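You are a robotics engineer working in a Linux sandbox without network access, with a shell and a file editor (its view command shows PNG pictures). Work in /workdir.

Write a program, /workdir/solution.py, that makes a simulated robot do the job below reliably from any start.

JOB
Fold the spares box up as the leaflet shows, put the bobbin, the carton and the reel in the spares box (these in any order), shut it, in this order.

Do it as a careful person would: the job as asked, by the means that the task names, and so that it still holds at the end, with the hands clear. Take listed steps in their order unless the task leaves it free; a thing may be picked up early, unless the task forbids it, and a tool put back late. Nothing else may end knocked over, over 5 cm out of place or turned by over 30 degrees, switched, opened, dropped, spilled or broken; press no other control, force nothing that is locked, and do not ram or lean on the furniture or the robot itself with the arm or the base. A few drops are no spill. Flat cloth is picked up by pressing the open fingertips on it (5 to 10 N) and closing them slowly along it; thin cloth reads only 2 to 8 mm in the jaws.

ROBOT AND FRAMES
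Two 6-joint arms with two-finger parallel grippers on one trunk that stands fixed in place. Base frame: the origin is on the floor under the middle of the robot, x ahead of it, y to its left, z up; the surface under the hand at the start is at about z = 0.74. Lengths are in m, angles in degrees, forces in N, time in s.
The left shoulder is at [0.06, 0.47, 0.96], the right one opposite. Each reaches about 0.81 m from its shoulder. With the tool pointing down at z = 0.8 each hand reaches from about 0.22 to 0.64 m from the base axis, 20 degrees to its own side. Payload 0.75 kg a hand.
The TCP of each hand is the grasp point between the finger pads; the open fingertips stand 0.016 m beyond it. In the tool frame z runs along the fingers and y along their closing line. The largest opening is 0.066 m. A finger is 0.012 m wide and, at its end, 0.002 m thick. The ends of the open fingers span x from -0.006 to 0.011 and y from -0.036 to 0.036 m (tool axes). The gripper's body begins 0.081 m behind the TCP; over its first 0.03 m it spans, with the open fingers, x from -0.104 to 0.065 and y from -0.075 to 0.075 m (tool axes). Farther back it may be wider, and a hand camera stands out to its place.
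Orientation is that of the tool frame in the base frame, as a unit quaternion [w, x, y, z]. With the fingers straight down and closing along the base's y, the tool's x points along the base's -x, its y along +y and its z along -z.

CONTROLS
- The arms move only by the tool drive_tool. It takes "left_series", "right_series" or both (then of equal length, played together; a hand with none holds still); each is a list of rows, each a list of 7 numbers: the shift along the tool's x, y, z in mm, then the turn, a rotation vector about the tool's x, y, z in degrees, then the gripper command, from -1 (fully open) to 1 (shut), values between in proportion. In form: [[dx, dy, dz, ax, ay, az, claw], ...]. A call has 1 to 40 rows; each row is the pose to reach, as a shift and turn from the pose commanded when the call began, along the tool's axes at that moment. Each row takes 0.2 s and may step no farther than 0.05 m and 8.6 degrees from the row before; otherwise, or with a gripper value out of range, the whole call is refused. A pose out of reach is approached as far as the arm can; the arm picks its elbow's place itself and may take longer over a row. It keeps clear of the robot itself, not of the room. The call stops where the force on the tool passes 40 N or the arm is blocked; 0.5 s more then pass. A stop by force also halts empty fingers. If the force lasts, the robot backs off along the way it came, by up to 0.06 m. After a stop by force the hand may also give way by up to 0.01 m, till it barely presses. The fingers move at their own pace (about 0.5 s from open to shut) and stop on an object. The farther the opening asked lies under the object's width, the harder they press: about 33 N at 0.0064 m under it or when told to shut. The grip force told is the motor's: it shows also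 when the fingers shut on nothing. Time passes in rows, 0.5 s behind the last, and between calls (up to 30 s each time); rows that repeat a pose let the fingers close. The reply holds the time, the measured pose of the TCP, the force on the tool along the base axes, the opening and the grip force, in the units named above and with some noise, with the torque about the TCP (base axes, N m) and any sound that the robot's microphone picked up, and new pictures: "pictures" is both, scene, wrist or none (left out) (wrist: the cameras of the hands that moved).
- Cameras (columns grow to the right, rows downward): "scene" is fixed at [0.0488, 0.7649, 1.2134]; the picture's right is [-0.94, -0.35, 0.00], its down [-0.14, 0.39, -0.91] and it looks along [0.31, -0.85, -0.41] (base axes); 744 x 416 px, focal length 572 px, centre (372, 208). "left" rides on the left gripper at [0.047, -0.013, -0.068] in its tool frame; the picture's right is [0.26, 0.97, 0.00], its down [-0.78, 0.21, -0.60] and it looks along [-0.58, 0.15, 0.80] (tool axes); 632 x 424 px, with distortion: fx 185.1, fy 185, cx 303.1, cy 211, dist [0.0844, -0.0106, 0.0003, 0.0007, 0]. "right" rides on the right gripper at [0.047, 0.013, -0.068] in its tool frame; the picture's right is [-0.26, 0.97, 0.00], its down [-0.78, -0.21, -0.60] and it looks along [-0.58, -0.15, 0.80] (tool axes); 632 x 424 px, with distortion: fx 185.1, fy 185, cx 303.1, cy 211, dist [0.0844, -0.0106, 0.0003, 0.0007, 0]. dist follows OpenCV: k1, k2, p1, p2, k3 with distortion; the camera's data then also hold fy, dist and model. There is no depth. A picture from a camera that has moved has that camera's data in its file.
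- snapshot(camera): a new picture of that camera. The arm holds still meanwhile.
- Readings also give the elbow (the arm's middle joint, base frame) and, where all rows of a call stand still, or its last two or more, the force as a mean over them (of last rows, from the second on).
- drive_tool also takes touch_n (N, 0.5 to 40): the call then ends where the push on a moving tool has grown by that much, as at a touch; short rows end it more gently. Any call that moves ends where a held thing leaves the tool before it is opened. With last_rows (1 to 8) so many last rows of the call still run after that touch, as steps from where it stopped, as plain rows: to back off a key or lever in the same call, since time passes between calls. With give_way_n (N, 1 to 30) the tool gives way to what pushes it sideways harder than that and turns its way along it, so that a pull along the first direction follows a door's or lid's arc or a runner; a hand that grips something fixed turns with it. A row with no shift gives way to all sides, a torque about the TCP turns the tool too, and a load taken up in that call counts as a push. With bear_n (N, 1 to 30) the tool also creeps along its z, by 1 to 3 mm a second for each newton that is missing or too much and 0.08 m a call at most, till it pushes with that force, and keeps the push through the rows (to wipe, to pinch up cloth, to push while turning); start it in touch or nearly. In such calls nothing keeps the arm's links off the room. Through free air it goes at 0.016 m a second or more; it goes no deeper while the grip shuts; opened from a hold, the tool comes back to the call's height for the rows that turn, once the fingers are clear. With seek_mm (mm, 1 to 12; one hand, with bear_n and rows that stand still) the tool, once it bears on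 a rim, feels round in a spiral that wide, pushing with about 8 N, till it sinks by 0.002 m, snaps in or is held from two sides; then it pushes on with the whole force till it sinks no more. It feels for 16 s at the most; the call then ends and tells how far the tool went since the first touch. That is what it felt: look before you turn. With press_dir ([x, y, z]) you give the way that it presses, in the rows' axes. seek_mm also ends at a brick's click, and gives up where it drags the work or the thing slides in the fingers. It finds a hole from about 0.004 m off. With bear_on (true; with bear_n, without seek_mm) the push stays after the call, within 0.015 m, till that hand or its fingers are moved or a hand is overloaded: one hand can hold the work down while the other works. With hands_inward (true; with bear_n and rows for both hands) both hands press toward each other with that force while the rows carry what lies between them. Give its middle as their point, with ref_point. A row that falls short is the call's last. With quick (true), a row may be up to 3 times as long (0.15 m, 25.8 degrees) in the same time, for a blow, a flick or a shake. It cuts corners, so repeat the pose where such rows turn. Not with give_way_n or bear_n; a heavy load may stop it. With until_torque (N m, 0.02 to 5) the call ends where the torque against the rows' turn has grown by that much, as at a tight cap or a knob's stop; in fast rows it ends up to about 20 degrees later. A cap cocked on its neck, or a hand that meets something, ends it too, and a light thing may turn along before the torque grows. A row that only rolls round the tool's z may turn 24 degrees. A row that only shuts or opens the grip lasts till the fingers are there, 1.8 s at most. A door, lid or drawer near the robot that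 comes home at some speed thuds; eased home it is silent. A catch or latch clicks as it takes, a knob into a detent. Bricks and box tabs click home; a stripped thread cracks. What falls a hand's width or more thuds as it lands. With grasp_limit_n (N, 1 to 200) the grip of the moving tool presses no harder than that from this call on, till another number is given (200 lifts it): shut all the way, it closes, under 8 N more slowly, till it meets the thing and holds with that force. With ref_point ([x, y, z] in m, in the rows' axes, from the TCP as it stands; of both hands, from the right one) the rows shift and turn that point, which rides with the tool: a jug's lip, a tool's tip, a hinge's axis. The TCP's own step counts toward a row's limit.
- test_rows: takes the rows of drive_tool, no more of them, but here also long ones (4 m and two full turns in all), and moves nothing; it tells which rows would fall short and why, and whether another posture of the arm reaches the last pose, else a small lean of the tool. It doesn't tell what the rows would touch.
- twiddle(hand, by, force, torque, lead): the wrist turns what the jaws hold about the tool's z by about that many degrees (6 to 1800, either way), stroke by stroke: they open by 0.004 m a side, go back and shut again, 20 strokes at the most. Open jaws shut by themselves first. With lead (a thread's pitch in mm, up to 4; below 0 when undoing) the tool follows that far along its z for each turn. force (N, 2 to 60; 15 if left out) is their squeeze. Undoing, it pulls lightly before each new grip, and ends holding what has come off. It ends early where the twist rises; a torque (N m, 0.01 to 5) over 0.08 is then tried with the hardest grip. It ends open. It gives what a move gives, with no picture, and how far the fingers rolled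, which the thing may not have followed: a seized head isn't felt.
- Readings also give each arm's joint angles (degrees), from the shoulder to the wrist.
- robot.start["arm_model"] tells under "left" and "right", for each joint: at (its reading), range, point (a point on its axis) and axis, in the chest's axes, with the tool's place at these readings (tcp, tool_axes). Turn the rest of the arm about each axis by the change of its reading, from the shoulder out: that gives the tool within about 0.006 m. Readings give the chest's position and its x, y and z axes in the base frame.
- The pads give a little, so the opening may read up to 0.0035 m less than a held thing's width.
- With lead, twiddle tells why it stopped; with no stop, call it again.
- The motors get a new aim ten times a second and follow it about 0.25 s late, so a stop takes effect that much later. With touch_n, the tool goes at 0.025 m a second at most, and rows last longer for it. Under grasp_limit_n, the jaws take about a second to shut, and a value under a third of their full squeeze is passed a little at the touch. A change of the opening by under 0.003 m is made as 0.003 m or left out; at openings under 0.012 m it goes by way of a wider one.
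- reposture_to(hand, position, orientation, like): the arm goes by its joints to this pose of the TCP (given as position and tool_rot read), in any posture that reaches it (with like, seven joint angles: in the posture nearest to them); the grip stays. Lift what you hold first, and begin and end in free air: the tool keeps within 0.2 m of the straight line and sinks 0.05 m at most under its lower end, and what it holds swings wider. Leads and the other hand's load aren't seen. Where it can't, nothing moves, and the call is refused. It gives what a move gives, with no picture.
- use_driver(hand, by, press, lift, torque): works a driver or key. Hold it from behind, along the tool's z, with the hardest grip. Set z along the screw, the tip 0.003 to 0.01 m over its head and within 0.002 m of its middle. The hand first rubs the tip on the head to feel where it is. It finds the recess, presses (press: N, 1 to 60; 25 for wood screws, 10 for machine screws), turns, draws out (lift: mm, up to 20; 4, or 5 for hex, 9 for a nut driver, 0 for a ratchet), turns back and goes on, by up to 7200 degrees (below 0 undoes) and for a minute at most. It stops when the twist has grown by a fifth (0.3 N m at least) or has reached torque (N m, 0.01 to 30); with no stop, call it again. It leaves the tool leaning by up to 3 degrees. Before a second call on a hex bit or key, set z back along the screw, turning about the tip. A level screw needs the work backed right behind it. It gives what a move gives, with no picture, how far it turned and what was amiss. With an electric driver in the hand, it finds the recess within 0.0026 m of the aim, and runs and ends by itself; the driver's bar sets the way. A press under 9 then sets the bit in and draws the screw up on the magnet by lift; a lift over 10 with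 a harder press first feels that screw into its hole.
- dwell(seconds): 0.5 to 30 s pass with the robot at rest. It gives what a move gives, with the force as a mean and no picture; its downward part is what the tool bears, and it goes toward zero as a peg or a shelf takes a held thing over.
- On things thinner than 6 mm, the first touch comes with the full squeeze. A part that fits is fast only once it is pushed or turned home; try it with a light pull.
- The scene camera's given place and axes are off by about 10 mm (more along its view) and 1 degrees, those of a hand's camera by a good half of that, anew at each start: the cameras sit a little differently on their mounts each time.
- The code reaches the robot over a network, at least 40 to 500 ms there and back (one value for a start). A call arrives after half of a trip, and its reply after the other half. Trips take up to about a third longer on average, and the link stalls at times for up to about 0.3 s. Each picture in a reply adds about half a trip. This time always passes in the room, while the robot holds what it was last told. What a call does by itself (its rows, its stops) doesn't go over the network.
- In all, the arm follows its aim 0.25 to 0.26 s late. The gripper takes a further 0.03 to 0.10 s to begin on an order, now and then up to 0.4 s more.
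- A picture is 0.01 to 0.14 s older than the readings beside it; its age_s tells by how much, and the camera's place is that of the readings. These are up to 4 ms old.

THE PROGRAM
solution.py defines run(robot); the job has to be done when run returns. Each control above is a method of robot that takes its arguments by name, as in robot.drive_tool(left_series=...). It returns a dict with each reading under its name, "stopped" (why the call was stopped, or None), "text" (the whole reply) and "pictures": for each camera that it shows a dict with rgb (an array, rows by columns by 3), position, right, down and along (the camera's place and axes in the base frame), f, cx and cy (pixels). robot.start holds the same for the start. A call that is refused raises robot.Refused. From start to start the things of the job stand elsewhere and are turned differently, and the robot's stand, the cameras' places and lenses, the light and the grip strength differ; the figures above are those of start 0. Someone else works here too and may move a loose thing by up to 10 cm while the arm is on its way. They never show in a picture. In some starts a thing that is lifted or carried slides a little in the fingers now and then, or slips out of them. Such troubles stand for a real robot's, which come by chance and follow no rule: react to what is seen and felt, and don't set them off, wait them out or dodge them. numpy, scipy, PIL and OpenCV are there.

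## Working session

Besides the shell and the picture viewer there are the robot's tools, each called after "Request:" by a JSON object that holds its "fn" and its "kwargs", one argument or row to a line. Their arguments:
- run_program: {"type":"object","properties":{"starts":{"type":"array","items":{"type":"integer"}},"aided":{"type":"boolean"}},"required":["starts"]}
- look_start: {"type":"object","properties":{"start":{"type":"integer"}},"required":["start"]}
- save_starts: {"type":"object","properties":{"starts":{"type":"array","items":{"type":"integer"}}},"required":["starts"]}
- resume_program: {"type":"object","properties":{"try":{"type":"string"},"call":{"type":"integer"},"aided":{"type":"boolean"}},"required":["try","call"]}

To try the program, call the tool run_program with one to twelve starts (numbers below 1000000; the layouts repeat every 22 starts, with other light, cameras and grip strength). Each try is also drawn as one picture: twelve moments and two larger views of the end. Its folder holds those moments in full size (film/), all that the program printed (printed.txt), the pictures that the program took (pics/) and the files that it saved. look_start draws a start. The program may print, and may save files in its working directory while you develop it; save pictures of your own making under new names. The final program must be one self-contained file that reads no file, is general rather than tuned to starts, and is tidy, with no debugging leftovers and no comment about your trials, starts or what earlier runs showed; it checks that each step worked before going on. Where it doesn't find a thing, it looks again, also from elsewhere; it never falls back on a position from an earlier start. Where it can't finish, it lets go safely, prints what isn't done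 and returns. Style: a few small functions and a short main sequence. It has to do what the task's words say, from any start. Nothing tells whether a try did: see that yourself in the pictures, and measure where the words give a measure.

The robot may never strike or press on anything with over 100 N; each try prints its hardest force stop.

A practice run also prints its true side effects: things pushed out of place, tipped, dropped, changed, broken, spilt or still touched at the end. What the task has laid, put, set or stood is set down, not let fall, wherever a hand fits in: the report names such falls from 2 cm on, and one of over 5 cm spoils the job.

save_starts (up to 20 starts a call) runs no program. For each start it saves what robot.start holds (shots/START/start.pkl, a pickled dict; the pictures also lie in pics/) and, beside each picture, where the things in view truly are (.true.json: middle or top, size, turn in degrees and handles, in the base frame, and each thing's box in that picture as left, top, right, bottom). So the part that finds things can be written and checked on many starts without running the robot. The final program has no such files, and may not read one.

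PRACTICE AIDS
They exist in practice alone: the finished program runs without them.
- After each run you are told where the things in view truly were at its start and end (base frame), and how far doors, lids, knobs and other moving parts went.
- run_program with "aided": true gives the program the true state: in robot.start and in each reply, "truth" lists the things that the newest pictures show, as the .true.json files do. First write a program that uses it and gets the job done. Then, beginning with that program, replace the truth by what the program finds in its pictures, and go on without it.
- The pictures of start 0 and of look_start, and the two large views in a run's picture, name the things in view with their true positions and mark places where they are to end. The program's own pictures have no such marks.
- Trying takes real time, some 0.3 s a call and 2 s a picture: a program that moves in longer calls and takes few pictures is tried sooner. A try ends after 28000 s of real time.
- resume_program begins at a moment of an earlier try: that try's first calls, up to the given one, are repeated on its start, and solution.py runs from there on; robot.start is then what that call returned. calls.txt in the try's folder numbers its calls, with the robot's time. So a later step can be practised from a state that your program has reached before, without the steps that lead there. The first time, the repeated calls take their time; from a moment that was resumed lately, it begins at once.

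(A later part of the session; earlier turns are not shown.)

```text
truly, parts that move: spares box left back ear turns from 90 (shut) to 0 (open) degrees: 0 at the start, -6 to 152.2 on the way, 89.5 at the end; spares box left side turns from 90 (shut) to 0 (open) degrees: -0 at the start, -0.1 to 137.3 on the way, 89.5 at the end; spares box right lid wing turns from 90 (shut) to 0 (open) degrees: 0 at the start, 0 to 172 on the way, 100 at the end; spares box right back ear turns from 90 (shut) to 0 (open) degrees: 0 at the start, -6.4 to 152.9 on the way, 89.5 at the end; spares box left lid wing turns from 90 (shut) to 0 (open) degrees: 0 at the start, 0 to 172 on the way, 98.7 at the end; spares box left front ear turns from 90 (shut) to 0 (open) degrees: -0 at the start, -6 to 152 on the way, 89.6 at the end; spares box right side turns from 90 (shut) to 0 (open) degrees: -0 at the start, -0 to 137.5 on the way, 89.5 at the end; spares box lid turns from 90 (shut) to 0 (open) degrees: -0 at the start, -0.3 to 93.5 on the way, 93.5 at the end
The box is folded, filled and shut.

start 49: the program ran to its end; ended at 575 s after 322 calls; force stops 0; side effects: none; picture: runs/056_start49/film.png
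truly, at the start (base frame, m): spares box middle [0.301, 0.076, 0.741], turned -110.0 degrees; bobbin middle [0.317, 0.292, 0.749], turned -86.0 degrees; spares box inside top [0.302, 0.075, 0.743], turned -110.0 degrees; carton middle [0.511, 0.257, 0.748], turned -52.0 degrees; reel middle [0.408, -0.142, 0.749], turned -59.0 degrees; spares box right back ear middle [0.351, -0.047, 0.741], turned to 0.0 degrees (shut 90.0, open 0.0); spares box back wall middle [0.385, 0.046, 0.741], turned to -0.0 degrees (shut 90.0, open 0.0); spares box right lid wing middle [0.437, -0.067, 0.741], turned to 0.0 degrees (shut 90.0, open 0.0); spares box right side middle [0.267, -0.018, 0.741], turned to -0.0 degrees (shut 90.0, open 0.0); spares box lid middle [0.464, 0.018, 0.741], turned to -0.0 degrees (shut 90.0, open 0.0); spares box left back ear middle [0.418, 0.139, 0.741], turned to 0.0 degrees (shut 90.0, open 0.0); spares box right front ear middle [0.181, 0.013, 0.741], turned to -0.0 degrees (shut 90.0, open 0.0); spares box lid flap middle [0.539, -0.009, 0.741], turned to 0.0 degrees (shut 90.0, open 0.0); spares box left lid wing middle [0.496, 0.1, 0.741], turned to 0.0 degrees (shut 90.0, open 0.0); spares box front wall middle [0.217, 0.106, 0.741], turned to -0.0 degrees (shut 90.0, open 0.0); spares box left side middle [0.334, 0.169, 0.741], turned to -0.0 degrees (shut 90.0, open 0.0)
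truly, at the end (base frame, m): spares box middle [0.371, 0.026, 0.741], turned -88.0 degrees; bobbin middle [0.363, 0.007, 0.752], turned -88.0 degrees; spares box inside top [0.373, 0.026, 0.743], turned -88.0 degrees; carton middle [0.382, 0.046, 0.751], turned -178.0 degrees; reel middle [0.408, -0.142, 0.749], turned -59.0 degrees; spares box right lid wing middle [0.476, -0.04, 0.841], turned to 99.6 degrees (shut 90.0, open 0.0); spares box left lid wing middle [0.472, 0.099, 0.841], turned to 99.4 degrees (shut 90.0, open 0.0); spares box left side middle [0.369, 0.103, 0.764], turned to 89.8 degrees (shut 90.0, open 0.0); spares box right side middle [0.373, -0.05, 0.764], turned to 89.1 degrees (shut 90.0, open 0.0); spares box right back ear middle [0.435, -0.023, 0.764], turned to 91.5 degrees (shut 90.0, open 0.0); spares box left back ear middle [0.432, 0.079, 0.764], turned to 92.1 degrees (shut 90.0, open 0.0); spares box right front ear middle [0.309, -0.024, 0.764], turned to 89.6 degrees (shut 90.0, open 0.0); spares box lid middle [0.488, 0.03, 0.833], turned to 21.7 degrees (shut 90.0, open 0.0); spares box wall top middle [0.308, 0.024, 0.787], turned to 85.1 degrees (shut 90.0, open 0.0); spares box lid flap middle [0.495, 0.03, 0.903], turned to 69.2 degrees (shut 90.0, open 0.0); spares box inner wall middle [0.311, 0.025, 0.765], turned to 93.9 degrees (shut 90.0, open 0.0)
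truly, parts that move: spares box right back ear turns from 90 (shut) to 0 (open) degrees: 0 at the start, -6.7 to 154.1 on the way, 91.5 at the end; spares box back wall turns from 90 (shut) to 0 (open) degrees: -0 at the start, -1.2 to 90.7 on the way, 48.6 at the end; spares box right lid wing turns from 90 (shut) to 0 (open) degrees: 0 at the start, 0 to 172 on the way, 99.6 at the end; spares box right side turns from 90 (shut) to 0 (open) degrees: -0 at the start, -0.1 to 137.7 on the way, 89.1 at the end; spares box lid turns from 90 (shut) to 0 (open) degrees: -0 at the start, -0.5 to 41.8 on the way, 21.7 at the end; spares box left back ear turns from 90 (shut) to 0 (open) degrees: 0 at the start, -0.9 to 155.3 on the way, 92.1 at the end; spares box right front ear turns from 90 (shut) to 0 (open) degrees: -0 at the start, -6.7 to 152.4 on the way, 89.6 at the end; spares box lid flap turns from 90 (shut) to 0 (open) degrees: 0 at the start, 0 to 135.5 on the way, 69.2 at the end
Went wrong: pack reel: there is no clear way for the reel
Went wrong: pack reel: there is no clear way for the reel
Went wrong: pack reel: there is no clear way for the reel
Went wrong: pack reel: there is no clear way for the reel
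Went wrong: pack reel: there is no clear way for the reel
Went wrong: pack reel: there is no clear way for the reel
Went wrong: pack reel: there is no clear way for the reel
Went wrong: pack reel: there is no clear way for the reel
Not done: putting the items in, seeing that all items are still in, shutting the box (pack reel: there is no clear way for the reel)

start 51: the program ran to its end; ended at 720 s after 378 calls; force stops 0; side effects: none; picture: runs/056_start51/film.png
truly, at the start (base frame, m): spares box middle [0.332, 0.046, 0.741], turned -121.0 degrees; bobbin middle [0.398, 0.233, 0.749], turned -34.0 degrees; spares box inside top [0.333, 0.045, 0.743], turned -121.0 degrees; carton middle [0.569, 0.236, 0.748], turned 54.0 degrees; reel middle [0.337, -0.208, 0.749], turned -116.0 degrees; spares box right back ear middle [0.357, -0.085, 0.741], turned to 0.0 degrees (shut 90.0, open 0.0); spares box right side middle [0.281, -0.039, 0.741], turned to -0.0 degrees (shut 90.0, open 0.0); spares box right lid wing middle [0.437, -0.121, 0.741], turned to 0.0 degrees (shut 90.0, open 0.0); spares box back wall middle [0.409, 0.0, 0.741], turned to -0.0 degrees (shut 90.0, open 0.0); spares box lid middle [0.481, -0.043, 0.741], turned to -0.0 degrees (shut 90.0, open 0.0); spares box left side middle [0.383, 0.131, 0.741], turned to -0.0 degrees (shut 90.0, open 0.0); spares box left front ear middle [0.304, 0.178, 0.741], turned to -0.0 degrees (shut 90.0, open 0.0); spares box right front ear middle [0.202, 0.008, 0.741], turned to -0.0 degrees (shut 90.0, open 0.0); spares box left back ear middle [0.459, 0.085, 0.741], turned to 0.0 degrees (shut 90.0, open 0.0); spares box front wall middle [0.255, 0.092, 0.741], turned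 to -0.0 degrees (shut 90.0, open 0.0); spares box lid flap middle [0.549, -0.084, 0.741], turned to 0.0 degrees (shut 90.0, open 0.0)
truly, at the end (base frame, m): spares box inside top [0.367, 0.028, 0.743], turned -89.0 degrees; spares box right side middle [0.367, -0.048, 0.764], turned to 90.3 degrees (shut 90.0, open 0.0); spares box left side middle [0.364, 0.105, 0.764], turned to 89.6 degrees (shut 90.0, open 0.0); spares box right lid wing middle [0.372, -0.041, 0.768], turned to 99.8 degrees (shut 90.0, open 0.0); spares box left lid wing middle [0.369, 0.098, 0.768], turned to 97.6 degrees (shut 90.0, open 0.0); spares box lid middle [0.373, 0.028, 0.785], turned to 94.2 degrees (shut 90.0, open 0.0); spares box wall top middle [0.302, 0.027, 0.787], turned to 87.9 degrees (shut 90.0, open 0.0); spares box back wall middle [0.433, 0.029, 0.764], turned to 87.4 degrees (shut 90.0, open 0.0); spares box lid flap middle [0.31, 0.027, 0.765], turned to 85.4 degrees (shut 90.0, open 0.0); spares box inner wall middle [0.306, 0.027, 0.765], turned to 91.1 degrees (shut 90.0, open 0.0); spares box front wall middle [0.299, 0.027, 0.764], turned to 89.3 degrees (shut 90.0, open 0.0); box leaflet middle [0.724, -0.004, 0.873], turned -90.0 degrees
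truly, parts that move: spares box right back ear turns from 90 (shut) to 0 (open) degrees: 0 at the start, -3.2 to 155 on the way, 89.7 at the end; spares box right side turns from 90 (shut) to 0 (open) degrees: -0 at the start, -0 to 136 on the way, 90.3 at the end; spares box right lid wing turns from 90 (shut) to 0 (open) degrees: 0 at the start, 0 to 172 on the way, 99.8 at the end; spares box back wall turns from 90 (shut) to 0 (open) degrees: -0 at the start, -0.8 to 90.7 on the way, 87.4 at the end; spares box lid turns from 90 (shut) to 0 (open) degrees: -0 at the start, -0.5 to 94.5 on the way, 94.2 at the end; spares box left side turns from 90 (shut) to 0 (open) degrees: -0 at the start, -0.1 to 135.8 on the way, 89.6 at the end; spares box left front ear turns from 90 (shut) to 0 (open) degrees: -0 at the start, -2.7 to 151.7 on the way, 89.6 at the end; spares box right front ear turns from 90 (shut) to 0 (open) degrees: -0 at the start, -3.2 to 153.5 on the way, 89.6 at the end
The box is folded, filled and shut.

start 54: the program ran to its end; ended at 679 s after 346 calls; force stops 0; side effects: none; picture: runs/056_start54/film.png
truly, at the start (base frame, m): spares box middle [0.263, 0.095, 0.741], turned -66.0 degrees; bobbin middle [0.534, 0.268, 0.749], turned 47.0 degrees; spares box inside top [0.265, 0.096, 0.743], turned -66.0 degrees; carton middle [0.317, 0.305, 0.748], turned -167.0 degrees; reel middle [0.368, -0.123, 0.749], turned -18.0 degrees; spares box right side middle [0.303, 0.004, 0.741], turned to -0.0 degrees (shut 90.0, open 0.0); spares box right front ear middle [0.219, -0.032, 0.741], turned to -0.0 degrees (shut 90.0, open 0.0); spares box right back ear middle [0.384, 0.04, 0.741], turned to 0.0 degrees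 (shut 90.0, open 0.0); spares box front wall middle [0.182, 0.059, 0.741], turned to -0.0 degrees (shut 90.0, open 0.0); spares box back wall middle [0.345, 0.131, 0.741], turned to -0.0 degrees (shut 90.0, open 0.0); spares box wall top middle [0.158, 0.049, 0.741], turned to -0.0 degrees (shut 90.0, open 0.0); spares box inner wall middle [0.135, 0.038, 0.741], turned to -0.0 degrees (shut 90.0, open 0.0); spares box right lid wing middle [0.46, 0.085, 0.741], turned to 0.0 degrees (shut 90.0, open 0.0); spares box left side middle [0.223, 0.186, 0.741], turned to 0.0 degrees (shut 90.0, open 0.0); spares box lid middle [0.422, 0.165, 0.741], turned to -0.0 degrees (shut 90.0, open 0.0); spares box left back ear middle [0.305, 0.221, 0.741], turned to 0.0 degrees (shut 90.0, open 0.0)
truly, at the end (base frame, m): spares box middle [0.362, 0.028, 0.741], turned -87.0 degrees; spares box inside top [0.364, 0.028, 0.743], turned -87.0 degrees; spares box right side middle [0.366, -0.049, 0.764], turned to 89.5 degrees (shut 90.0, open 0.0); spares box left side middle [0.359, 0.104, 0.764], turned to 89.5 degrees (shut 90.0, open 0.0); spares box right lid wing middle [0.369, -0.041, 0.767], turned to 100.0 degrees (shut 90.0, open 0.0); spares box left lid wing middle [0.363, 0.097, 0.767], turned to 99.9 degrees (shut 90.0, open 0.0); spares box right front ear middle [0.301, -0.023, 0.764], turned to 89.6 degrees (shut 90.0, open 0.0); spares box lid middle [0.368, 0.028, 0.783], turned to 93.8 degrees (shut 90.0, open 0.0); spares box wall top middle [0.299, 0.025, 0.787], turned to 87.4 degrees (shut 90.0, open 0.0); spares box back wall middle [0.429, 0.031, 0.764], turned to 89.2 degrees (shut 90.0, open 0.0); spares box inner wall middle [0.303, 0.025, 0.765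], turned to 91.7 degrees (shut 90.0, open 0.0); spares box lid flap middle [0.307, 0.025, 0.762], turned to 86.2 degrees (shut 90.0, open 0.0); spares box front wall middle [0.296, 0.025, 0.764], turned to 89.3 degrees (shut 90.0, open 0.0); box leaflet middle [0.727, 0.05, 0.873], turned -87.0 degrees
truly, parts that move: spares box right side turns from 90 (shut) to 0 (open) degrees: -0 at the start, -0.1 to 136.8 on the way, 89.5 at the end; spares box right front ear turns from 90 (shut) to 0 (open) degrees: -0 at the start, -4.8 to 153.9 on the way, 89.6 at the end; spares box right back ear turns from 90 (shut) to 0 (open) degrees: 0 at the start, -4.8 to 153.1 on the way, 89.5 at the end; spares box front wall turns from 90 (shut) to 0 (open) degrees: -0 at the start, -0 to 90.8 on the way, 89.3 at the end; spares box back wall turns from 90 (shut) to 0 (open) degrees: -0 at the start, -3 to 90.6 on the way, 89.2 at the end; spares box wall top turns from 90 (shut) to 0 (open) degrees: -0 at the start, -0 to 98 on the way, 87.4 at the end; spares box inner wall turns from 90 (shut) to 0 (open) degrees: -0 at the start, -0 to 101.7 on the way, 91.7 at the end; spares box right lid wing turns from 90 (shut) to 0 (open) degrees: 0 at the start, 0 to 172 on the way, 100 at the end
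The box is folded, filled and shut.

start 56: the program ran to its end; ended at 693 s after 386 calls; force stops 0; side effects: none; picture: runs/056_start56/film.png
truly, at the start (base frame, m): spares box middle [0.367, 0.123, 0.741], turned -84.0 degrees; bobbin middle [0.352, 0.305, 0.749], turned 37.0 degrees; spares box inside top [0.368, 0.123, 0.743], turned -84.0 degrees; carton middle [0.421, 0.305, 0.748], turned -142.0 degrees; reel middle [0.425, -0.117, 0.749], turned -97.0 degrees; spares box right side middle [0.376, 0.024, 0.741], turned to -0.0 degrees (shut 90.0, open 0.0); spares box right front ear middle [0.285, 0.015, 0.741], turned to -0.0 degrees (shut 90.0, open 0.0); spares box right back ear middle [0.465, 0.033, 0.741], turned to 0.0 degrees (shut 90.0, open 0.0); spares box front wall middle [0.278, 0.114, 0.741], turned to -0.0 degrees (shut 90.0, open 0.0); spares box wall top middle [0.252, 0.112, 0.741], turned to -0.0 degrees (shut 90.0, open 0.0); spares box back wall middle [0.455, 0.132, 0.741], turned to -0.0 degrees (shut 90.0, open 0.0); spares box inner wall middle [0.227, 0.109, 0.741], turned to -0.0 degrees (shut 90.0, open 0.0); spares box right lid wing middle [0.55, 0.052, 0.741], turned to 0.0 degrees (shut 90.0, open 0.0); spares box left back ear middle [0.445, 0.23, 0.741], turned to 0.0 degrees (shut 90.0, open 0.0); spares box left side middle [0.357, 0.222, 0.741], turned to -0.0 degrees (shut 90.0, open 0.0); spares box lid middle [0.539, 0.14, 0.741], turned to -0.0 degrees (shut 90.0, open 0.0)
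truly, at the end (base frame, m): spares box inside top [0.367, 0.036, 0.743], turned -86.0 degrees; spares box right side middle [0.371, -0.041, 0.764], turned to 89.7 degrees (shut 90.0, open 0.0); spares box right lid wing middle [0.375, -0.033, 0.768], turned to 99.7 degrees (shut 90.0, open 0.0); spares box left side middle [0.36, 0.112, 0.764], turned to 89.8 degrees (shut 90.0, open 0.0); spares box left lid wing middle [0.365, 0.105, 0.768], turned to 99.2 degrees (shut 90.0, open 0.0); spares box lid middle [0.372, 0.036, 0.784], turned to 94.7 degrees (shut 90.0, open 0.0); spares box wall top middle [0.302, 0.031, 0.787], turned to 86.9 degrees (shut 90.0, open 0.0); spares box back wall middle [0.433, 0.04, 0.764], turned to 87.4 degrees (shut 90.0, open 0.0); spares box lid flap middle [0.31, 0.032, 0.764], turned to 84.9 degrees (shut 90.0, open 0.0); spares box inner wall middle [0.306, 0.031, 0.765], turned to 92.2 degrees (shut 90.0, open 0.0); spares box front wall middle [0.298, 0.031, 0.764], turned to 89.4 degrees (shut 90.0, open 0.0)
truly, parts that move: spares box right side turns from 90 (shut) to 0 (open) degrees: -0 at the start, -0.1 to 136.3 on the way, 89.7 at the end; spares box right front ear turns from 90 (shut) to 0 (open) degrees: -0 at the start, -3.8 to 155.4 on the way, 89.6 at the end; spares box right back ear turns from 90 (shut) to 0 (open) degrees: 0 at the start, -3.8 to 155.8 on the way, 89.4 at the end; spares box front wall turns from 90 (shut) to 0 (open) degrees: -0 at the start, -0.1 to 90.7 on the way, 89.4 at the end; spares box wall top turns from 90 (shut) to 0 (open) degrees: -0 at the start, -0 to 98.5 on the way, 86.9 at the end; spares box back wall turns from 90 (shut) to 0 (open) degrees: -0 at the start, -2.1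 to 90.7 on the way, 87.4 at the end; spares box inner wall turns from 90 (shut) to 0 (open) degrees: -0 at the start, -0 to 109.3 on the way, 92.2 at the end; spares box right lid wing turns from 90 (shut) to 0 (open) degrees: 0 at the start, 0 to 172 on the way, 99.7 at the end
Went wrong: pack carton: the carton is not in the fingers
Went wrong: pack bobbin: stopped in row 2 (left hand): the held thing left the tool; the commanded pose is now the measured one
The box is folded, filled and shut.

start 58: the program ran to its end; ended at 637 s after 351 calls; force stops 0; side effects: none; picture: runs/056_start58/film.png
truly, at the start (base frame, m): spares box middle [0.351, -0.092, 0.741], turned -73.0 degrees; bobbin middle [0.591, 0.086, 0.749], turned -2.0 degrees; spares box inside top [0.353, -0.091, 0.743], turned -73.0 degrees; carton middle [0.426, 0.119, 0.748], turned -148.0 degrees; reel middle [0.279, -0.3, 0.749], turned -116.0 degrees; spares box left back ear middle [0.408, 0.028, 0.741], turned to 0.0 degrees (shut 90.0, open 0.0); spares box left side middle [0.323, 0.003, 0.741], turned to -0.0 degrees (shut 90.0, open 0.0); spares box left lid wing middle [0.494, 0.044, 0.741], turned to 0.0 degrees (shut 90.0, open 0.0); spares box right side middle [0.38, -0.187, 0.741], turned to -0.0 degrees (shut 90.0, open 0.0); spares box left front ear middle [0.235, -0.023, 0.741], turned to -0.0 degrees (shut 90.0, open 0.0); spares box right back ear middle [0.465, -0.161, 0.741], turned to 0.0 degrees (shut 90.0, open 0.0); spares box right front ear middle [0.292, -0.213, 0.741], turned to -0.0 degrees (shut 90.0, open 0.0); spares box back wall middle [0.437, -0.066, 0.741], turned to -0.0 degrees (shut 90.0, open 0.0); spares box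 lid middle [0.517, -0.042, 0.741], turned to -0.0 degrees (shut 90.0, open 0.0); spares box front wall middle [0.266, -0.118, 0.741], turned to -0.0 degrees (shut 90.0, open 0.0); spares box right lid wing middle [0.545, -0.126, 0.741], turned to 0.0 degrees (shut 90.0, open 0.0)
truly, at the end (base frame, m): spares box inside top [0.365, -0.04, 0.743], turned -92.0 degrees; spares box left side middle [0.365, 0.037, 0.764], turned to 89.7 degrees (shut 90.0, open 0.0); spares box left lid wing middle [0.37, 0.029, 0.768], turned to 99.3 degrees (shut 90.0, open 0.0); spares box right side middle [0.361, -0.117, 0.764], turned to 89.6 degrees (shut 90.0, open 0.0); spares box right lid wing middle [0.366, -0.109, 0.768], turned to 99.6 degrees (shut 90.0, open 0.0); spares box lid middle [0.37, -0.04, 0.784], turned to 94.4 degrees (shut 90.0, open 0.0); spares box wall top middle [0.3, -0.038, 0.787], turned to 86.3 degrees (shut 90.0, open 0.0); spares box back wall middle [0.431, -0.042, 0.764], turned to 87.4 degrees (shut 90.0, open 0.0); spares box lid flap middle [0.308, -0.038, 0.764], turned to 85.2 degrees (shut 90.0, open 0.0); spares box inner wall middle [0.303, -0.038, 0.765], turned to 92.8 degrees (shut 90.0, open 0.0); spares box front wall middle [0.296, -0.038, 0.764], turned to 89.4 degrees (shut 90.0, open 0.0); box leaflet middle [0.783, -0.066, 0.873], turned -91.0 degrees
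truly, parts that move: spares box left back ear turns from 90 (shut) to 0 (open) degrees: 0 at the start, -7 to 155 on the way, 89.7 at the end; spares box left side turns from 90 (shut) to 0 (open) degrees: -0 at the start, -0.1 to 137.8 on the way, 89.7 at the end; spares box left lid wing turns from 90 (shut) to 0 (open) degrees: 0 at the start, 0 to 172 on the way, 99.3 at the end; spares box right side turns from 90 (shut) to 0 (open) degrees: -0 at the start, -0 to 137.1 on the way, 89.6 at the end; spares box left front ear turns from 90 (shut) to 0 (open) degrees: -0 at the start, -7.1 to 154.3 on the way, 89.6 at the end; spares box right back ear turns from 90 (shut) to 0 (open) degrees: 0 at the start, -5.4 to 153.3 on the way, 89.5 at the end; spares box right front ear turns from 90 (shut) to 0 (open) degrees: -0 at the start, -5.4 to 151.8 on the way, 89.6 at the end; spares box back wall turns from 90 (shut) to 0 (open) degrees: -0 at the start, -2 to 90.7 on the way, 87.4 at the end
The box is folded, filled and shut.

start 64: the program ran to its end; ended at 711 s after 351 calls; force stops 0; side effects: none; picture: runs/056_start64/film.png
truly, at the start (base frame, m): spares box middle [0.359, 0.026, 0.741], turned -101.0 degrees; bobbin middle [0.453, 0.191, 0.749], turned -82.0 degrees; spares box inside top [0.361, 0.025, 0.743], turned -101.0 degrees; carton middle [0.53, 0.168, 0.748], turned 8.0 degrees; reel middle [0.463, -0.172, 0.749], turned -161.0 degrees; spares box right side middle [0.341, -0.072, 0.741], turned to -0.0 degrees (shut 90.0, open 0.0); spares box right back ear middle [0.428, -0.088, 0.741], turned to 0.0 degrees (shut 90.0, open 0.0); spares box right front ear middle [0.251, -0.055, 0.741], turned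 to -0.0 degrees (shut 90.0, open 0.0); spares box back wall middle [0.447, 0.009, 0.741], turned to -0.0 degrees (shut 90.0, open 0.0); spares box front wall middle [0.272, 0.042, 0.741], turned to -0.0 degrees (shut 90.0, open 0.0); spares box wall top middle [0.246, 0.047, 0.741], turned to -0.0 degrees (shut 90.0, open 0.0); spares box right lid wing middle [0.516, -0.094, 0.741], turned to 0.0 degrees (shut 90.0, open 0.0); spares box inner wall middle [0.221, 0.052, 0.741], turned to 0.0 degrees (shut 90.0, open 0.0); spares box left side middle [0.378, 0.123, 0.741], turned to -0.0 degrees (shut 90.0, open 0.0); spares box left front ear middle [0.288, 0.14, 0.741], turned to -0.0 degrees (shut 90.0, open 0.0); spares box lid middle [0.53, -0.007, 0.741], turned to -0.0 degrees (shut 90.0, open 0.0)
truly, at the end (base frame, m): spares box inside top [0.363, 0.029, 0.743], turned -87.0 degrees; spares box left side middle [0.358, 0.106, 0.764], turned to 89.6 degrees (shut 90.0, open 0.0); spares box right side middle [0.364, -0.047, 0.764], turned to 89.7 degrees (shut 90.0, open 0.0); spares box left lid wing middle [0.362, 0.099, 0.767], turned to 99.7 degrees (shut 90.0, open 0.0); spares box right lid wing middle [0.368, -0.039, 0.767], turned to 100.1 degrees (shut 90.0, open 0.0); spares box lid middle [0.367, 0.03, 0.783], turned to 94.7 degrees (shut 90.0, open 0.0); spares box wall top middle [0.297, 0.027, 0.787], turned to 86.5 degrees (shut 90.0, open 0.0); spares box back wall middle [0.428, 0.032, 0.764], turned to 88.4 degrees (shut 90.0, open 0.0); spares box inner wall middle [0.301, 0.027, 0.765], turned to 92.6 degrees (shut 90.0, open 0.0); spares box lid flap middle [0.305, 0.027, 0.762], turned to 85.1 degrees (shut 90.0, open 0.0); spares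 box front wall middle [0.294, 0.026, 0.764], turned to 89.4 degrees (shut 90.0, open 0.0); box leaflet middle [0.784, 0.04, 0.873], turned -90.0 degrees
truly, parts that move: spares box right side turns from 90 (shut) to 0 (open) degrees: -0 at the start, -0 to 138.2 on the way, 89.7 at the end; spares box right back ear turns from 90 (shut) to 0 (open) degrees: 0 at the start, -7.9 to 154.5 on the way, 91 at the end; spares box right front ear turns from 90 (shut) to 0 (open) degrees: -0 at the start, -7.9 to 153.9 on the way, 89.6 at the end; spares box back wall turns from 90 (shut) to 0 (open) degrees: -0 at the start, -0.9 to 90.7 on the way, 88.4 at the end; spares box front wall turns from 90 (shut) to 0 (open) degrees: -0 at the start, -0 to 90.7 on the way, 89.4 at the end; spares box wall top turns from 90 (shut) to 0 (open) degrees: -0 at the start, -0 to 98.1 on the way, 86.5 at the end; spares box right lid wing turns from 90 (shut) to 0 (open) degrees: 0 at the start, 0 to 172 on the way, 100.1 at the end; spares box inner wall turns from 90 (shut) to 0 (open) degrees: 0 at the start, 0 to 101.7 on the way, 92.6 at the end
The box is folded, filled and shut.

start 65: the program ran to its end; ended at 675 s after 343 calls; force stops 0; side effects: none; picture: runs/056_start65/film.png
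truly, at the start (base frame, m): spares box middle [0.381, 0.055, 0.741], turned -102.0 degrees; bobbin middle [0.604, 0.227, 0.749], turned 31.0 degrees; spares box inside top [0.383, 0.055, 0.743], turned -102.0 degrees; carton middle [0.48, 0.208, 0.748], turned 164.0 degrees; reel middle [0.336, -0.149, 0.749], turned 156.0 degrees; spares box right front ear middle [0.27, -0.022, 0.741], turned to -0.0 degrees (shut 90.0, open 0.0); spares box right side middle [0.36, -0.042, 0.741], turned to -0.0 degrees (shut 90.0, open 0.0); spares box left side middle [0.402, 0.152, 0.741], turned to -0.0 degrees (shut 90.0, open 0.0); spares box left back ear middle [0.489, 0.133, 0.741], turned to 0.0 degrees (shut 90.0, open 0.0); spares box left front ear middle [0.312, 0.171, 0.741], turned to -0.0 degrees (shut 90.0, open 0.0); spares box front wall middle [0.294, 0.074, 0.741], turned to -0.0 degrees (shut 90.0, open 0.0); spares box wall top middle [0.269, 0.079, 0.741], turned to -0.0 degrees (shut 90.0, open 0.0); spares box inner wall middle [0.244, 0.085, 0.741], turned to -0.0 degrees (shut 90.0, open 0.0); spares box right back ear middle [0.447, -0.06, 0.741], turned to 0.0 degrees (shut 90.0, open 0.0); spares box left lid wing middle [0.572, 0.104, 0.741], turned to 0.0 degrees (shut 90.0, open 0.0); spares box back wall middle [0.468, 0.036, 0.741], turned to -0.0 degrees (shut 90.0, open 0.0)
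truly, at the end (base frame, m): spares box inside top [0.359, 0.029, 0.743], turned -87.0 degrees; spares box right lid wing middle [0.366, -0.04, 0.769], turned to 99.9 degrees (shut 90.0, open 0.0); spares box right side middle [0.361, -0.047, 0.764], turned to 89.9 degrees (shut 90.0, open 0.0); spares box left lid wing middle [0.359, 0.099, 0.768], turned to 98.0 degrees (shut 90.0, open 0.0); spares box left side middle [0.354, 0.106, 0.764], turned to 89.6 degrees (shut 90.0, open 0.0); spares box lid middle [0.365, 0.029, 0.785], turned to 93.9 degrees (shut 90.0, open 0.0); spares box wall top middle [0.294, 0.026, 0.787], turned to 87.0 degrees (shut 90.0, open 0.0); spares box back wall middle [0.425, 0.033, 0.764], turned to 87.3 degrees (shut 90.0, open 0.0); spares box lid flap middle [0.302, 0.026, 0.766], turned to 85.7 degrees (shut 90.0, open 0.0); spares box inner wall middle [0.298, 0.026, 0.765], turned to 92.1 degrees (shut 90.0, open 0.0); spares box front wall middle [0.291, 0.026, 0.764], turned to 89.4 degrees (shut 90.0, open 0.0)
truly, parts that move: spares box right front ear turns from 90 (shut) to 0 (open) degrees: -0 at the start, -7.7 to 153.6 on the way, 89.6 at the end; spares box right side turns from 90 (shut) to 0 (open) degrees: -0 at the start, -0 to 138.2 on the way, 89.9 at the end; spares box left side turns from 90 (shut) to 0 (open) degrees: -0 at the start, -0.1 to 137.4 on the way, 89.6 at the end; spares box left back ear turns from 90 (shut) to 0 (open) degrees: 0 at the start, -6 to 153.9 on the way, 89.4 at the end; spares box left front ear turns from 90 (shut) to 0 (open) degrees: -0 at the start, -6 to 152.1 on the way, 89.6 at the end; spares box front wall turns from 90 (shut) to 0 (open) degrees: -0 at the start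, -0.1 to 90.8 on the way, 89.4 at the end; spares box wall top turns from 90 (shut) to 0 (open) degrees: -0 at the start, -0 to 98.3 on the way, 87 at the end; spares box inner wall turns from 90 (shut) to 0 (open) degrees: -0 at the start, -0 to 101.8 on the way, 92.1 at the end
The box is folded, filled and shut.
```

```bash
cd /workdir && for k in 44 49; do echo "#### $k"; awk '/== pack/{f=1} f' runs/056_start$k/log.txt | cut -c1-175 | grep -av "fly<" | head -48; done
```

```text
#### 44
== pack carton (resume at 262) spot 364 30 1
265 t493 approach<transfer l:e[-2 0 -1]F[1 0 2]w66.0  
  item carton n1 err[0 1 -1]
267 t494 settle<transfer l:e[-2 -2 -1]F[2 -1 2]w66.0  
268 t497 transfer<pack l:e[3 -3 2]F[-2 3 4]w28.8 carton=(440,208,749,-84,1) 
269 t498 transfer<pack l:e[1 -1 0]F[-2 1 -5]w28.8 carton=(438,210,779,-84,1) 
270 t504 transfer<pack l:e[2 0 3]F[-4 7 1]w28.8 carton=(385,52,810,1,0) 
271 t505 transfer<pack l:e[2 1 2]F[1 -1 2]w28.8 carton=(385,54,761,1,1) 
272 t506 transfer<pack l:e[1 2 3]F[-1 4 8]w28.8 carton=(384,54,751,1,0) 
273 t507 transfer<pack l:e[0 3 -3]F[1 0 2]w40.8  
274 t509 transfer<pack l:e[1 -1 -1]F[0 1 -5]w40.8  
  item bobbin not found in 2 views
  item reel not found in 2 views
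  see [352] d[0 0 0] err[-1.2 -0.7 -0. ] 
  plan bobbin 470 283 tilt0 gy90 way1 -> 337 55 -89 4s
== pack bobbin (resume at 277) spot 364 30 1
280 t522 approach<transfer l:e[-1 1 -2]F[2 -1 2]w65.8  
  item bobbin n1 err[1 2 0]
282 t524 settle<transfer l:e[-1 0 -2]F[-6 2 2]w65.8  
283 t527 transfer<pack l:e[1 1 1]F[3 0 8]w34.9  
284 t528 transfer<pack l:e[1 1 -1]F[-1 0 -4]w34.9 bobbin=(474,286,779,150,1) 
285 t533 transfer<pack l:e[1 -1 2]F[-4 7 0]w34.9 bobbin=(334,57,811,92,1) 
286 t534 transfer<pack l:e[0 0 1]F[1 -2 2]w34.9 bobbin=(334,57,762,92,3) 
287 t535 transfer<pack l:e[0 1 3]F[0 3 11]w34.9 bobbin=(333,58,753,92,3) 
288 t536 transfer<pack l:e[-1 1 -2]F[2 -4 0]w46.9 bobbin=(333,58,752,92,0) 
289 t538 transfer<pack l:e[1 -1 0]F[0 1 -4]w46.9  
  item bobbin n2 err[-1 1 71]
  item reel not found in 2 views
  see [389] d[0 0 0] err[-1.1 -0.6 -0.1] 
PRINT Went wrong: pack bobbin: the bobbin does not lie well in the box
  item bobbin n2 err[-1 0 73]
  item reel not found in 2 views
  see [379] d[0 0 0] err[-1.2 -0.7 -0.1] 
PRINT Went wrong: pack bobbin: there is no clear way for the bobbin
  item bobbin n2 err[-1 1 74]
  item reel not found in 2 views
  see [357] d[0 0 0] err[-0.9 -0.5 -0.1] 
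PRINT Went wrong: pack bobbin: there is no clear way for the bobbin
  item bobbin n2 err[-1 1 66]
  item reel not found in 2 views
  see [359] d[0 0 0] err[-1.1 -0.6 -0.1] 
PRINT Went wrong: pack bobbin: there is no clear way for the bobbin
  item bobbin n2 err[-2 1 76]
  item reel not found in 2 views
  see [344] d[0 0 0] err[-0.9 -0.6 -0.1] 
PRINT Went wrong: pack bobbin: there is no clear way for the bobbin
  item bobbin n2 err[-1 1 74]
  item reel not found in 2 views
#### 49
== pack carton (resume at 266) spot 362 28 2
269 t491 approach<transfer l:e[0 0 -1]F[1 -1 3]w66.0  
  item carton n1 err[-2 1 0]
271 t493 settle<transfer l:e[1 1 -2]F[1 -1 2]w66.0  
272 t495 transfer<pack l:e[-2 1 -2]F[0 0 1]w28.8  
273 t496 transfer<pack l:e[-1 0 -5]F[0 1 -4]w28.8 carton=(510,255,778,-52,1) 
274 t503 transfer<pack l:e[-3 -1 3]F[-5 8 1]w28.8 carton=(382,46,815,-178,1) 
275 t505 transfer<pack l:e[-3 -2 2]F[0 -1 1]w28.8 carton=(383,45,766,-178,1) 
276 t505 transfer<pack l:e[-4 -1 -1]F[-1 2 7]w28.8 carton=(382,46,752,-178,1) 
277 t506 transfer<pack l:e[-4 -1 -2]F[1 1 2]w40.8  
278 t508 transfer<pack l:e[-3 -3 -4]F[0 0 -3]w40.8  
  item bobbin n2 err[-7 10 19]
  see [323] d[0 0 0] err[-0.2  0.2  0.1] 
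  plan bobbin 301 304 tilt-12 gy0 way1 -> 354 2 -88 4s
== pack bobbin (resume at 281) spot 362 28 2
284 t524 approach<transfer l:e[1 -2 1]F[1 0 4]w64.8  
  item bobbin n1 err[-4 0 4]
286 t525 approach<transfer l:e[1 -4 1]F[1 0 -5]w64.8  
  plan bobbin 304 294 tilt-12 gy0 way1 -> 354 2 -88 4s
288 t532 approach<transfer l:e[-2 -3 -1]F[2 0 3]w64.8  
  item bobbin n1 err[-3 -1 4]
290 t533 settle<transfer l:e[-5 -2 0]F[-4 2 3]w64.8  
291 t536 transfer<pack l:e[7 -6 2]F[-3 3 5]w27.0 bobbin=(321,293,749,-82,0) 
292 t538 transfer<pack l:e[4 -5 4]F[-1 -1 -6]w27.0 bobbin=(319,294,782,-82,0) 
293 t542 transfer<pack l:e[4 -2 1]F[-5 8 0]w27.0 bobbin=(365,6,809,-88,1) 
294 t543 transfer<pack l:e[2 -1 1]F[-1 -2 1]w27.0 bobbin=(364,7,760,-88,1) 
295 t544 transfer<pack l:e[2 -2 4]F[-3 5 9]w27.0 bobbin=(363,7,752,-88,1) 
296 t545 transfer<pack l:e[1 0 -2]F[-2 3 0]w39.0  
297 t547 transfer<pack l:e[4 0 -4]F[0 0 -4]w39.0  
  see [339] d[0 0 0] err[0.  0.2 0.1] 
PRINT Went wrong: pack reel: there is no clear way for the reel
== pack reel (resume at 300) spot 362 28 2
  see [333] d[0 0 0] err[-0.3  0.4  0.1] 
PRINT Went wrong: pack reel: there is no clear way for the reel
  see [341] d[0 0 0] err[-0.3  0.4  0.1] 
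PRINT Went wrong: pack reel: there is no clear way for the reel
  see [332] d[0 0 0] err[0.1 0.3 0. ] 
PRINT Went wrong: pack reel: there is no clear way for the reel
  see [355] d[0 0 0] err[-0.1  0.3  0.1] 
PRINT Went wrong: pack reel: there is no clear way for the reel
  see [346] d[0 0 0] err[-0.   0.1  0.1] 
PRINT Went wrong: pack reel: there is no clear way for the reel
  see [337] d[0 0 0] err[-0.1  0.3  0.1] 
PRINT Went wrong: pack reel: there is no clear way for the reel
  see [345] d[0 0 0] err[0.  0.3 0.1] 
PRINT Went wrong: pack reel: there is no clear way for the reel
PRINT Not done: putting the items in, seeing that all items are still in, shutting the box (pack reel: there is no clear way for the reel)
```

```bash
cd /workdir && grep -a "plan \|gauge" runs/056_start*/log.txt | sed 's/runs.056_//; s/.log.txt//' | cut -c1-150; head -12 src/d_z_things.py; cat dev/m7.py; cat dev/m2.py | head -20
```

```text
start44:lane 25.0 edge 336.0 gauge [0.  1.3 0. ] items {'carton': '438 206', 'bobbin': '473 282', 'reel': '265 -218'}
start44:  plan carton 436 208 tilt-12 gy0 way1 -> 382 50 1 5s
start44:  plan bobbin 470 283 tilt0 gy90 way1 -> 337 55 -89 4s
start44:  plan reel 268 -214 tilt0 gy-115 way1 -> 365 4 1 7s
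start46:lane 25.0 edge 288.0 gauge [ 2.3 -1.4 -0.1] items {'carton': '400 210', 'bobbin': '306 203', 'reel': '349 -170'}
start46:  plan carton 400 212 tilt12 gy-180 way1 -> 389 56 2 6s
start46:  plan bobbin 306 203 tilt0 gy0 way1 -> 336 54 -178 5s
start46:  plan reel 349 -170 tilt0 gy-115 way1 -> 364 3 2 8s
start48:lane -32.0 edge 188.0 gauge [-1.4 -1.1 -0.1] items {'carton': '422 132', 'bobbin': '509 72', 'reel': '366 -247'}
start48:  plan carton 422 132 tilt0 gy0 way0 -> 400 148 0 5s
start48:  plan bobbin 509 72 tilt-12 gy0 way0 -> 496 148 -90 4s
start48:  plan carton 402 147 tilt12 gy-180 way1 -> 388 -19 -2 2s
start48:  plan bobbin 496 158 tilt0 gy90 way1 -> 335 -17 88 4s
start48:  plan bobbin 496 152 tilt0 gy90 way1 -> 335 -17 88 3s
start48:  plan reel 367 -246 tilt12 gy-90 way1 -> 368 -74 28 6s
start49:lane 25.0 edge 336.0 gauge [ 8.9 -1.2 -0.4] items {'carton': '501 258', 'bobbin': '307 292', 'reel': '400 -140'}
start49:  plan carton 501 259 tilt0 gy0 way1 -> 379 49 -178 6s
start49:  plan bobbin 301 304 tilt-12 gy0 way1 -> 354 2 -88 4s
start49:  plan bobbin 304 294 tilt-12 gy0 way1 -> 354 2 -88 4s
start51:lane 25.0 edge 288.0 gauge [ 0.4 -0.8 -0.2] items {'carton': '569 238', 'bobbin': '397 232', 'reel': '337 -208'}
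start51:  plan carton 568 238 tilt-12 gy0 way0 -> 496 240 60 5s
start51:  plan carton 496 243 tilt0 gy0 way0 -> 496 240 0 5s
start51:  plan carton 499 239 tilt12 gy-180 way1 -> 390 56 2 4s
start51:  plan bobbin 398 230 tilt0 gy0 way1 -> 336 54 -178 5s
start51:  plan reel 336 -208 tilt0 gy-115 way1 -> 365 3 2 4s
start54:lane 25.0 edge 332.0 gauge [-2.7  2.1  0.4] items {'carton': '321 304', 'bobbin': '536 266', 'reel': '370 -126'}
start54:  plan reel 370 -126 tilt0 gy-65 way0 -> 400 -190 0 6s
start54:  plan carton 320 301 tilt-24 gy0 way1 -> 390 48 2 4s
start54:  plan bobbin 536 269 tilt0 gy-180 way1 -> 336 50 2 8s
start54:  plan bobbin 536 264 tilt0 gy-180 way1 -> 336 50 2 5s
start54:  plan reel 400 -190 tilt0 gy-115 way1 -> 365 -2 2 5s
start56:lane 25.0 edge 384.0 gauge [1.6 2.8 0.5] items {'carton': '420 302', 'bobbin': '352 302', 'reel': '422 -120'}
start56:  plan reel 422 -120 tilt0 gy-25 way0 -> 400 -190 0 6s
start56:  plan carton 422 302 tilt12 gy-180 way1 -> 389 60 2 5s
start56:  plan carton 374 268 tilt12 gy90 way1 -> 378 60 -28 6s
start56:  plan bobbin 352 301 tilt24 gy0 way1 -> 343 32 62 5s
start56:  plan bobbin 353 306 tilt24 gy0 way1 -> 343 32 62 5s
start56:  plan reel 402 -188 tilt0 gy-115 way1 -> 371 -2 2 3s
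start58:lane -32.0 edge 188.0 gauge [ 1.5 -2.3  0.3] items {'carton': '424 121', 'bobbin': '589 87', 'reel': '276 -296'}
start58:  plan carton 424 121 tilt0 gy0 way0 -> 400 148 0 5s
start58:  plan bobbin 588 88 tilt-36 gy0 way0 -> 496 148 0 2s
start58:  plan carton 400 150 tilt12 gy-180 way1 -> 389 -12 -1 2s
start58:  plan bobbin 484 148 tilt0 gy-180 way1 -> 335 -11 -1 3s
start58:  plan reel 276 -297 tilt12 gy-65 way1 -> 361 -73 29 8s
start64:lane 25.0 edge 288.0 gauge [-1.6 -0.  -0.5] items {'carton': '532 169', 'bobbin': '452 190', 'reel': '466 -170'}
start64:  plan carton 532 169 tilt-12 gy0 way0 -> 376 240 30 4s
start64:  plan carton 372 242 tilt12 gy-180 way1 -> 391 56 1 4s
start64:  plan bobbin 452 190 tilt12 gy0 way0 -> 400 220 90 5s
start64:  plan bobbin 401 222 tilt0 gy-180 way1 -> 337 55 1 6s
start64:  plan reel 464 -174 tilt0 gy-115 way1 -> 365 3 1 4s
start65:lane 25.0 edge 288.0 gauge [-4.2 -0.1  0.5] items {'carton': '486 208', 'bobbin': '608 225', 'reel': '339 -148'}
start65:  plan carton 486 206 tilt-24 gy0 way1 -> 388 50 2 4s
start65:  plan bobbin 608 225 tilt-24 gy0 way0 -> 400 220 0 5s
start65:  plan bobbin 396 221 tilt0 gy-180 way1 -> 334 55 2 4s
start65:  plan reel 339 -148 tilt0 gy-115 way1 -> 363 4 2 6s
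SIZES = {"carton": (52, 30, 17), "bobbin": (36, 28, 18), "reel": (36, 36, 18)}


class Block:
    """The cuboid round some points of a thing's own frame, for keeping clear of it."""

    def __init__(self, points, place, axes, spare=0):
        self.place, self.axes, self.low, self.high = place, axes, np.min(points, 0) - spare, np.max(points, 0) + spare

    def distance(self, points):
        local = (points - self.place) @ self.axes
        beyond = np.maximum(self.low - local, local - self.high)
"""planner monte carlo: an item is moved at the start (mode 0), after some folds (1) or at packing (2)"""
import sys,time; sys.path.insert(0,'/workdir/dev')
from m2 import *
ns,_,_=load(0); globals().update({a:b for a,b in ns.items() if not a.startswith('__') and a not in('load','print','log')})
UP={'left side':81,'right side':81,'left back ear':88,'right back ear':88,'left front ear':83,'right front ear':83,'flap':68,'left wing':100,'right wing':100}
def go(seed):
    rs=np.random.RandomState(seed); k=seed%22; mode=seed//22%3
    T=layout(k); b=T['spares box']; m=Mock(ns,k,(0,0,0)); rig=Rig(m); rig.box=Box.lying(b['centre'][0]*1000,b['centre'][1]*1000,b['yaw']+90)
    E=185 if k in(4,9,11,13,14,15,16,17) else 240 if k in (2,18,19,20) else 350 if k==12 else 288
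    rig.depth=np.maximum(np.minimum(E-MAP[...,1],MAP[...,0]-215),0); rig.lane=np.clip(bench_edge(rig.depth)-220,-45,25); rig.near=LEFT if rig.lane>0 else RIGHT
    rig.items={n:(np.r_[np.array(T[n]['centre'][:2])*1000,740],turn([0,0,T[n]['yaw']*(n!='reel')])) for n in SIZES}
    far=max(600,*(p[0][0]+30 for p in rig.items.values())); note=['']
    def shove(name):
        for _ in range(100):
            a=rs.uniform(0,360); p=rig.items[name][0]+rs.uniform(50,100)*np.array([cos(a),sin(a),0]); R=turn(Z*rs.uniform(-10,10)*(name!='reel'))@rig.items[name][1]; c=item_cloud(name,p,R)
            sol=[s for s in rig.box.solids().values()]
            near=max(cv2.pointPolygonTest(cv2.convexHull(np.float32(s[:,:2])),(float(q[0]),float(q[1])),True) for s in sol for q in c[:24])
            oth=min(Block(item_points(o),*rig.items[o]).distance(c).min() for o in SIZES if o!=name)
            if near<-8 and oth>8 and c[:,1].max()<E-5 and c[:,0].min()>225 and c[:,0].max()<far: rig.items[name]=p,R; note[0]=f'{name}>{ints(p[:2])}'; return
    def tr(rig,name,places):
        side=LEFT if locate(rig,name)[:,1].mean()>rig.lane else RIGHT
        p=Transfer(rig,name,side,places); rig.items[name]=p.goal[0]*[1,1,0]+[0,0,740],p.goal[1]
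    ns['transfer']=tr; ns['bring']=lambda *a:0; who=list(SIZES)[rs.randint(3)]; at=''
    try:
        if mode==0: shove(who)
        at='start'; make_room(rig); rig.box=Box.lying(265,rig.lane,0,UP)
        if mode==1: shove(who)
        at='mid'; make_room(rig); rig.box=Box.lying(362,rig.lane,0,{**UP,**LOCKED,'back wall':48,'lid':17})
        at='pack'
        for n in SIZES:
            if mode==2 and n==who: shove(who)
            pack(rig,n)
        return True
    except Trouble as why: print(seed,k,mode,at,note[0],why,'lane',rig.lane,'box',ints(rig.box.spot),{n[:3]:ints(np.r_[p[0][:2],turn_of(p[1])[2]]) for n,p in rig.items.items()},flush=True); return False
if __name__=='__main__':
    t=time.time(); r=[go(s) for s in eval(sys.argv[1])]; print(sum(r),'of',len(r),round(time.time()-t),'s')
import sys; sys.path.insert(0,'/workdir/dev')
from mock import *
import json,glob
def layout(k):
    T={t['name']:t for f in glob.glob(f'/workdir/shots/{k}/pics/*.true.json') for t in json.load(open(f))['things']}
    return T
def load(k,leaf=610):
    ns={'__name__':'sol'}; exec(open('/workdir/solution.py').read(),ns); ns['MOCK']=True; A=ns['Arm']; A.STIFFNESS=1e15; A.LAG=0; A.SAG=0
    T=layout(k); b=T['spares box']; pose=(b['centre'][0]*1000,b['centre'][1]*1000,b['yaw']+90)
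    m=Mock(ns,k,pose,leaf); return ns,m,T
if __name__=='__main__':
    for k in eval(sys.argv[1]):
        ns,m,T=load(k); print('==',k,np.round(m.pose)); Box=ns['Box']; m.leaf=max(610,*(T[n]['centre'][0]*1000+50 for n in ns['SIZES']))
        ns['Rig'].views=lambda g,sides=0:[]; ns['search']=lambda *a:Box.lying(*m.pose); ns['calibrate']=lambda *a:(Box.lying(*m.pose),True)
        def track(g,v,e): g.box=g.box.folded({k:(a if a!=12 else 20 if k in g.box.angles else 0) for k,a in e.items()})
        ns['track']=track; m.items={n:(np.r_[np.array(T[n]['centre'][:2])*1000,740],ns['turn']([0,0,T[n]['yaw']])) for n in ns['SIZES']}
        ns['find_item']=lambda v,n:m.items[n]
        old=ns['choose_spot']; spots=[]
        def cs(g,xs,need=None,*a,**kw):
            need=need or (lambda i,b:12); s=old(g,xs,need,*a,**kw); it=ns['item_cloud'](g,ns['SIZES']); b=Box.lying(*s)
```

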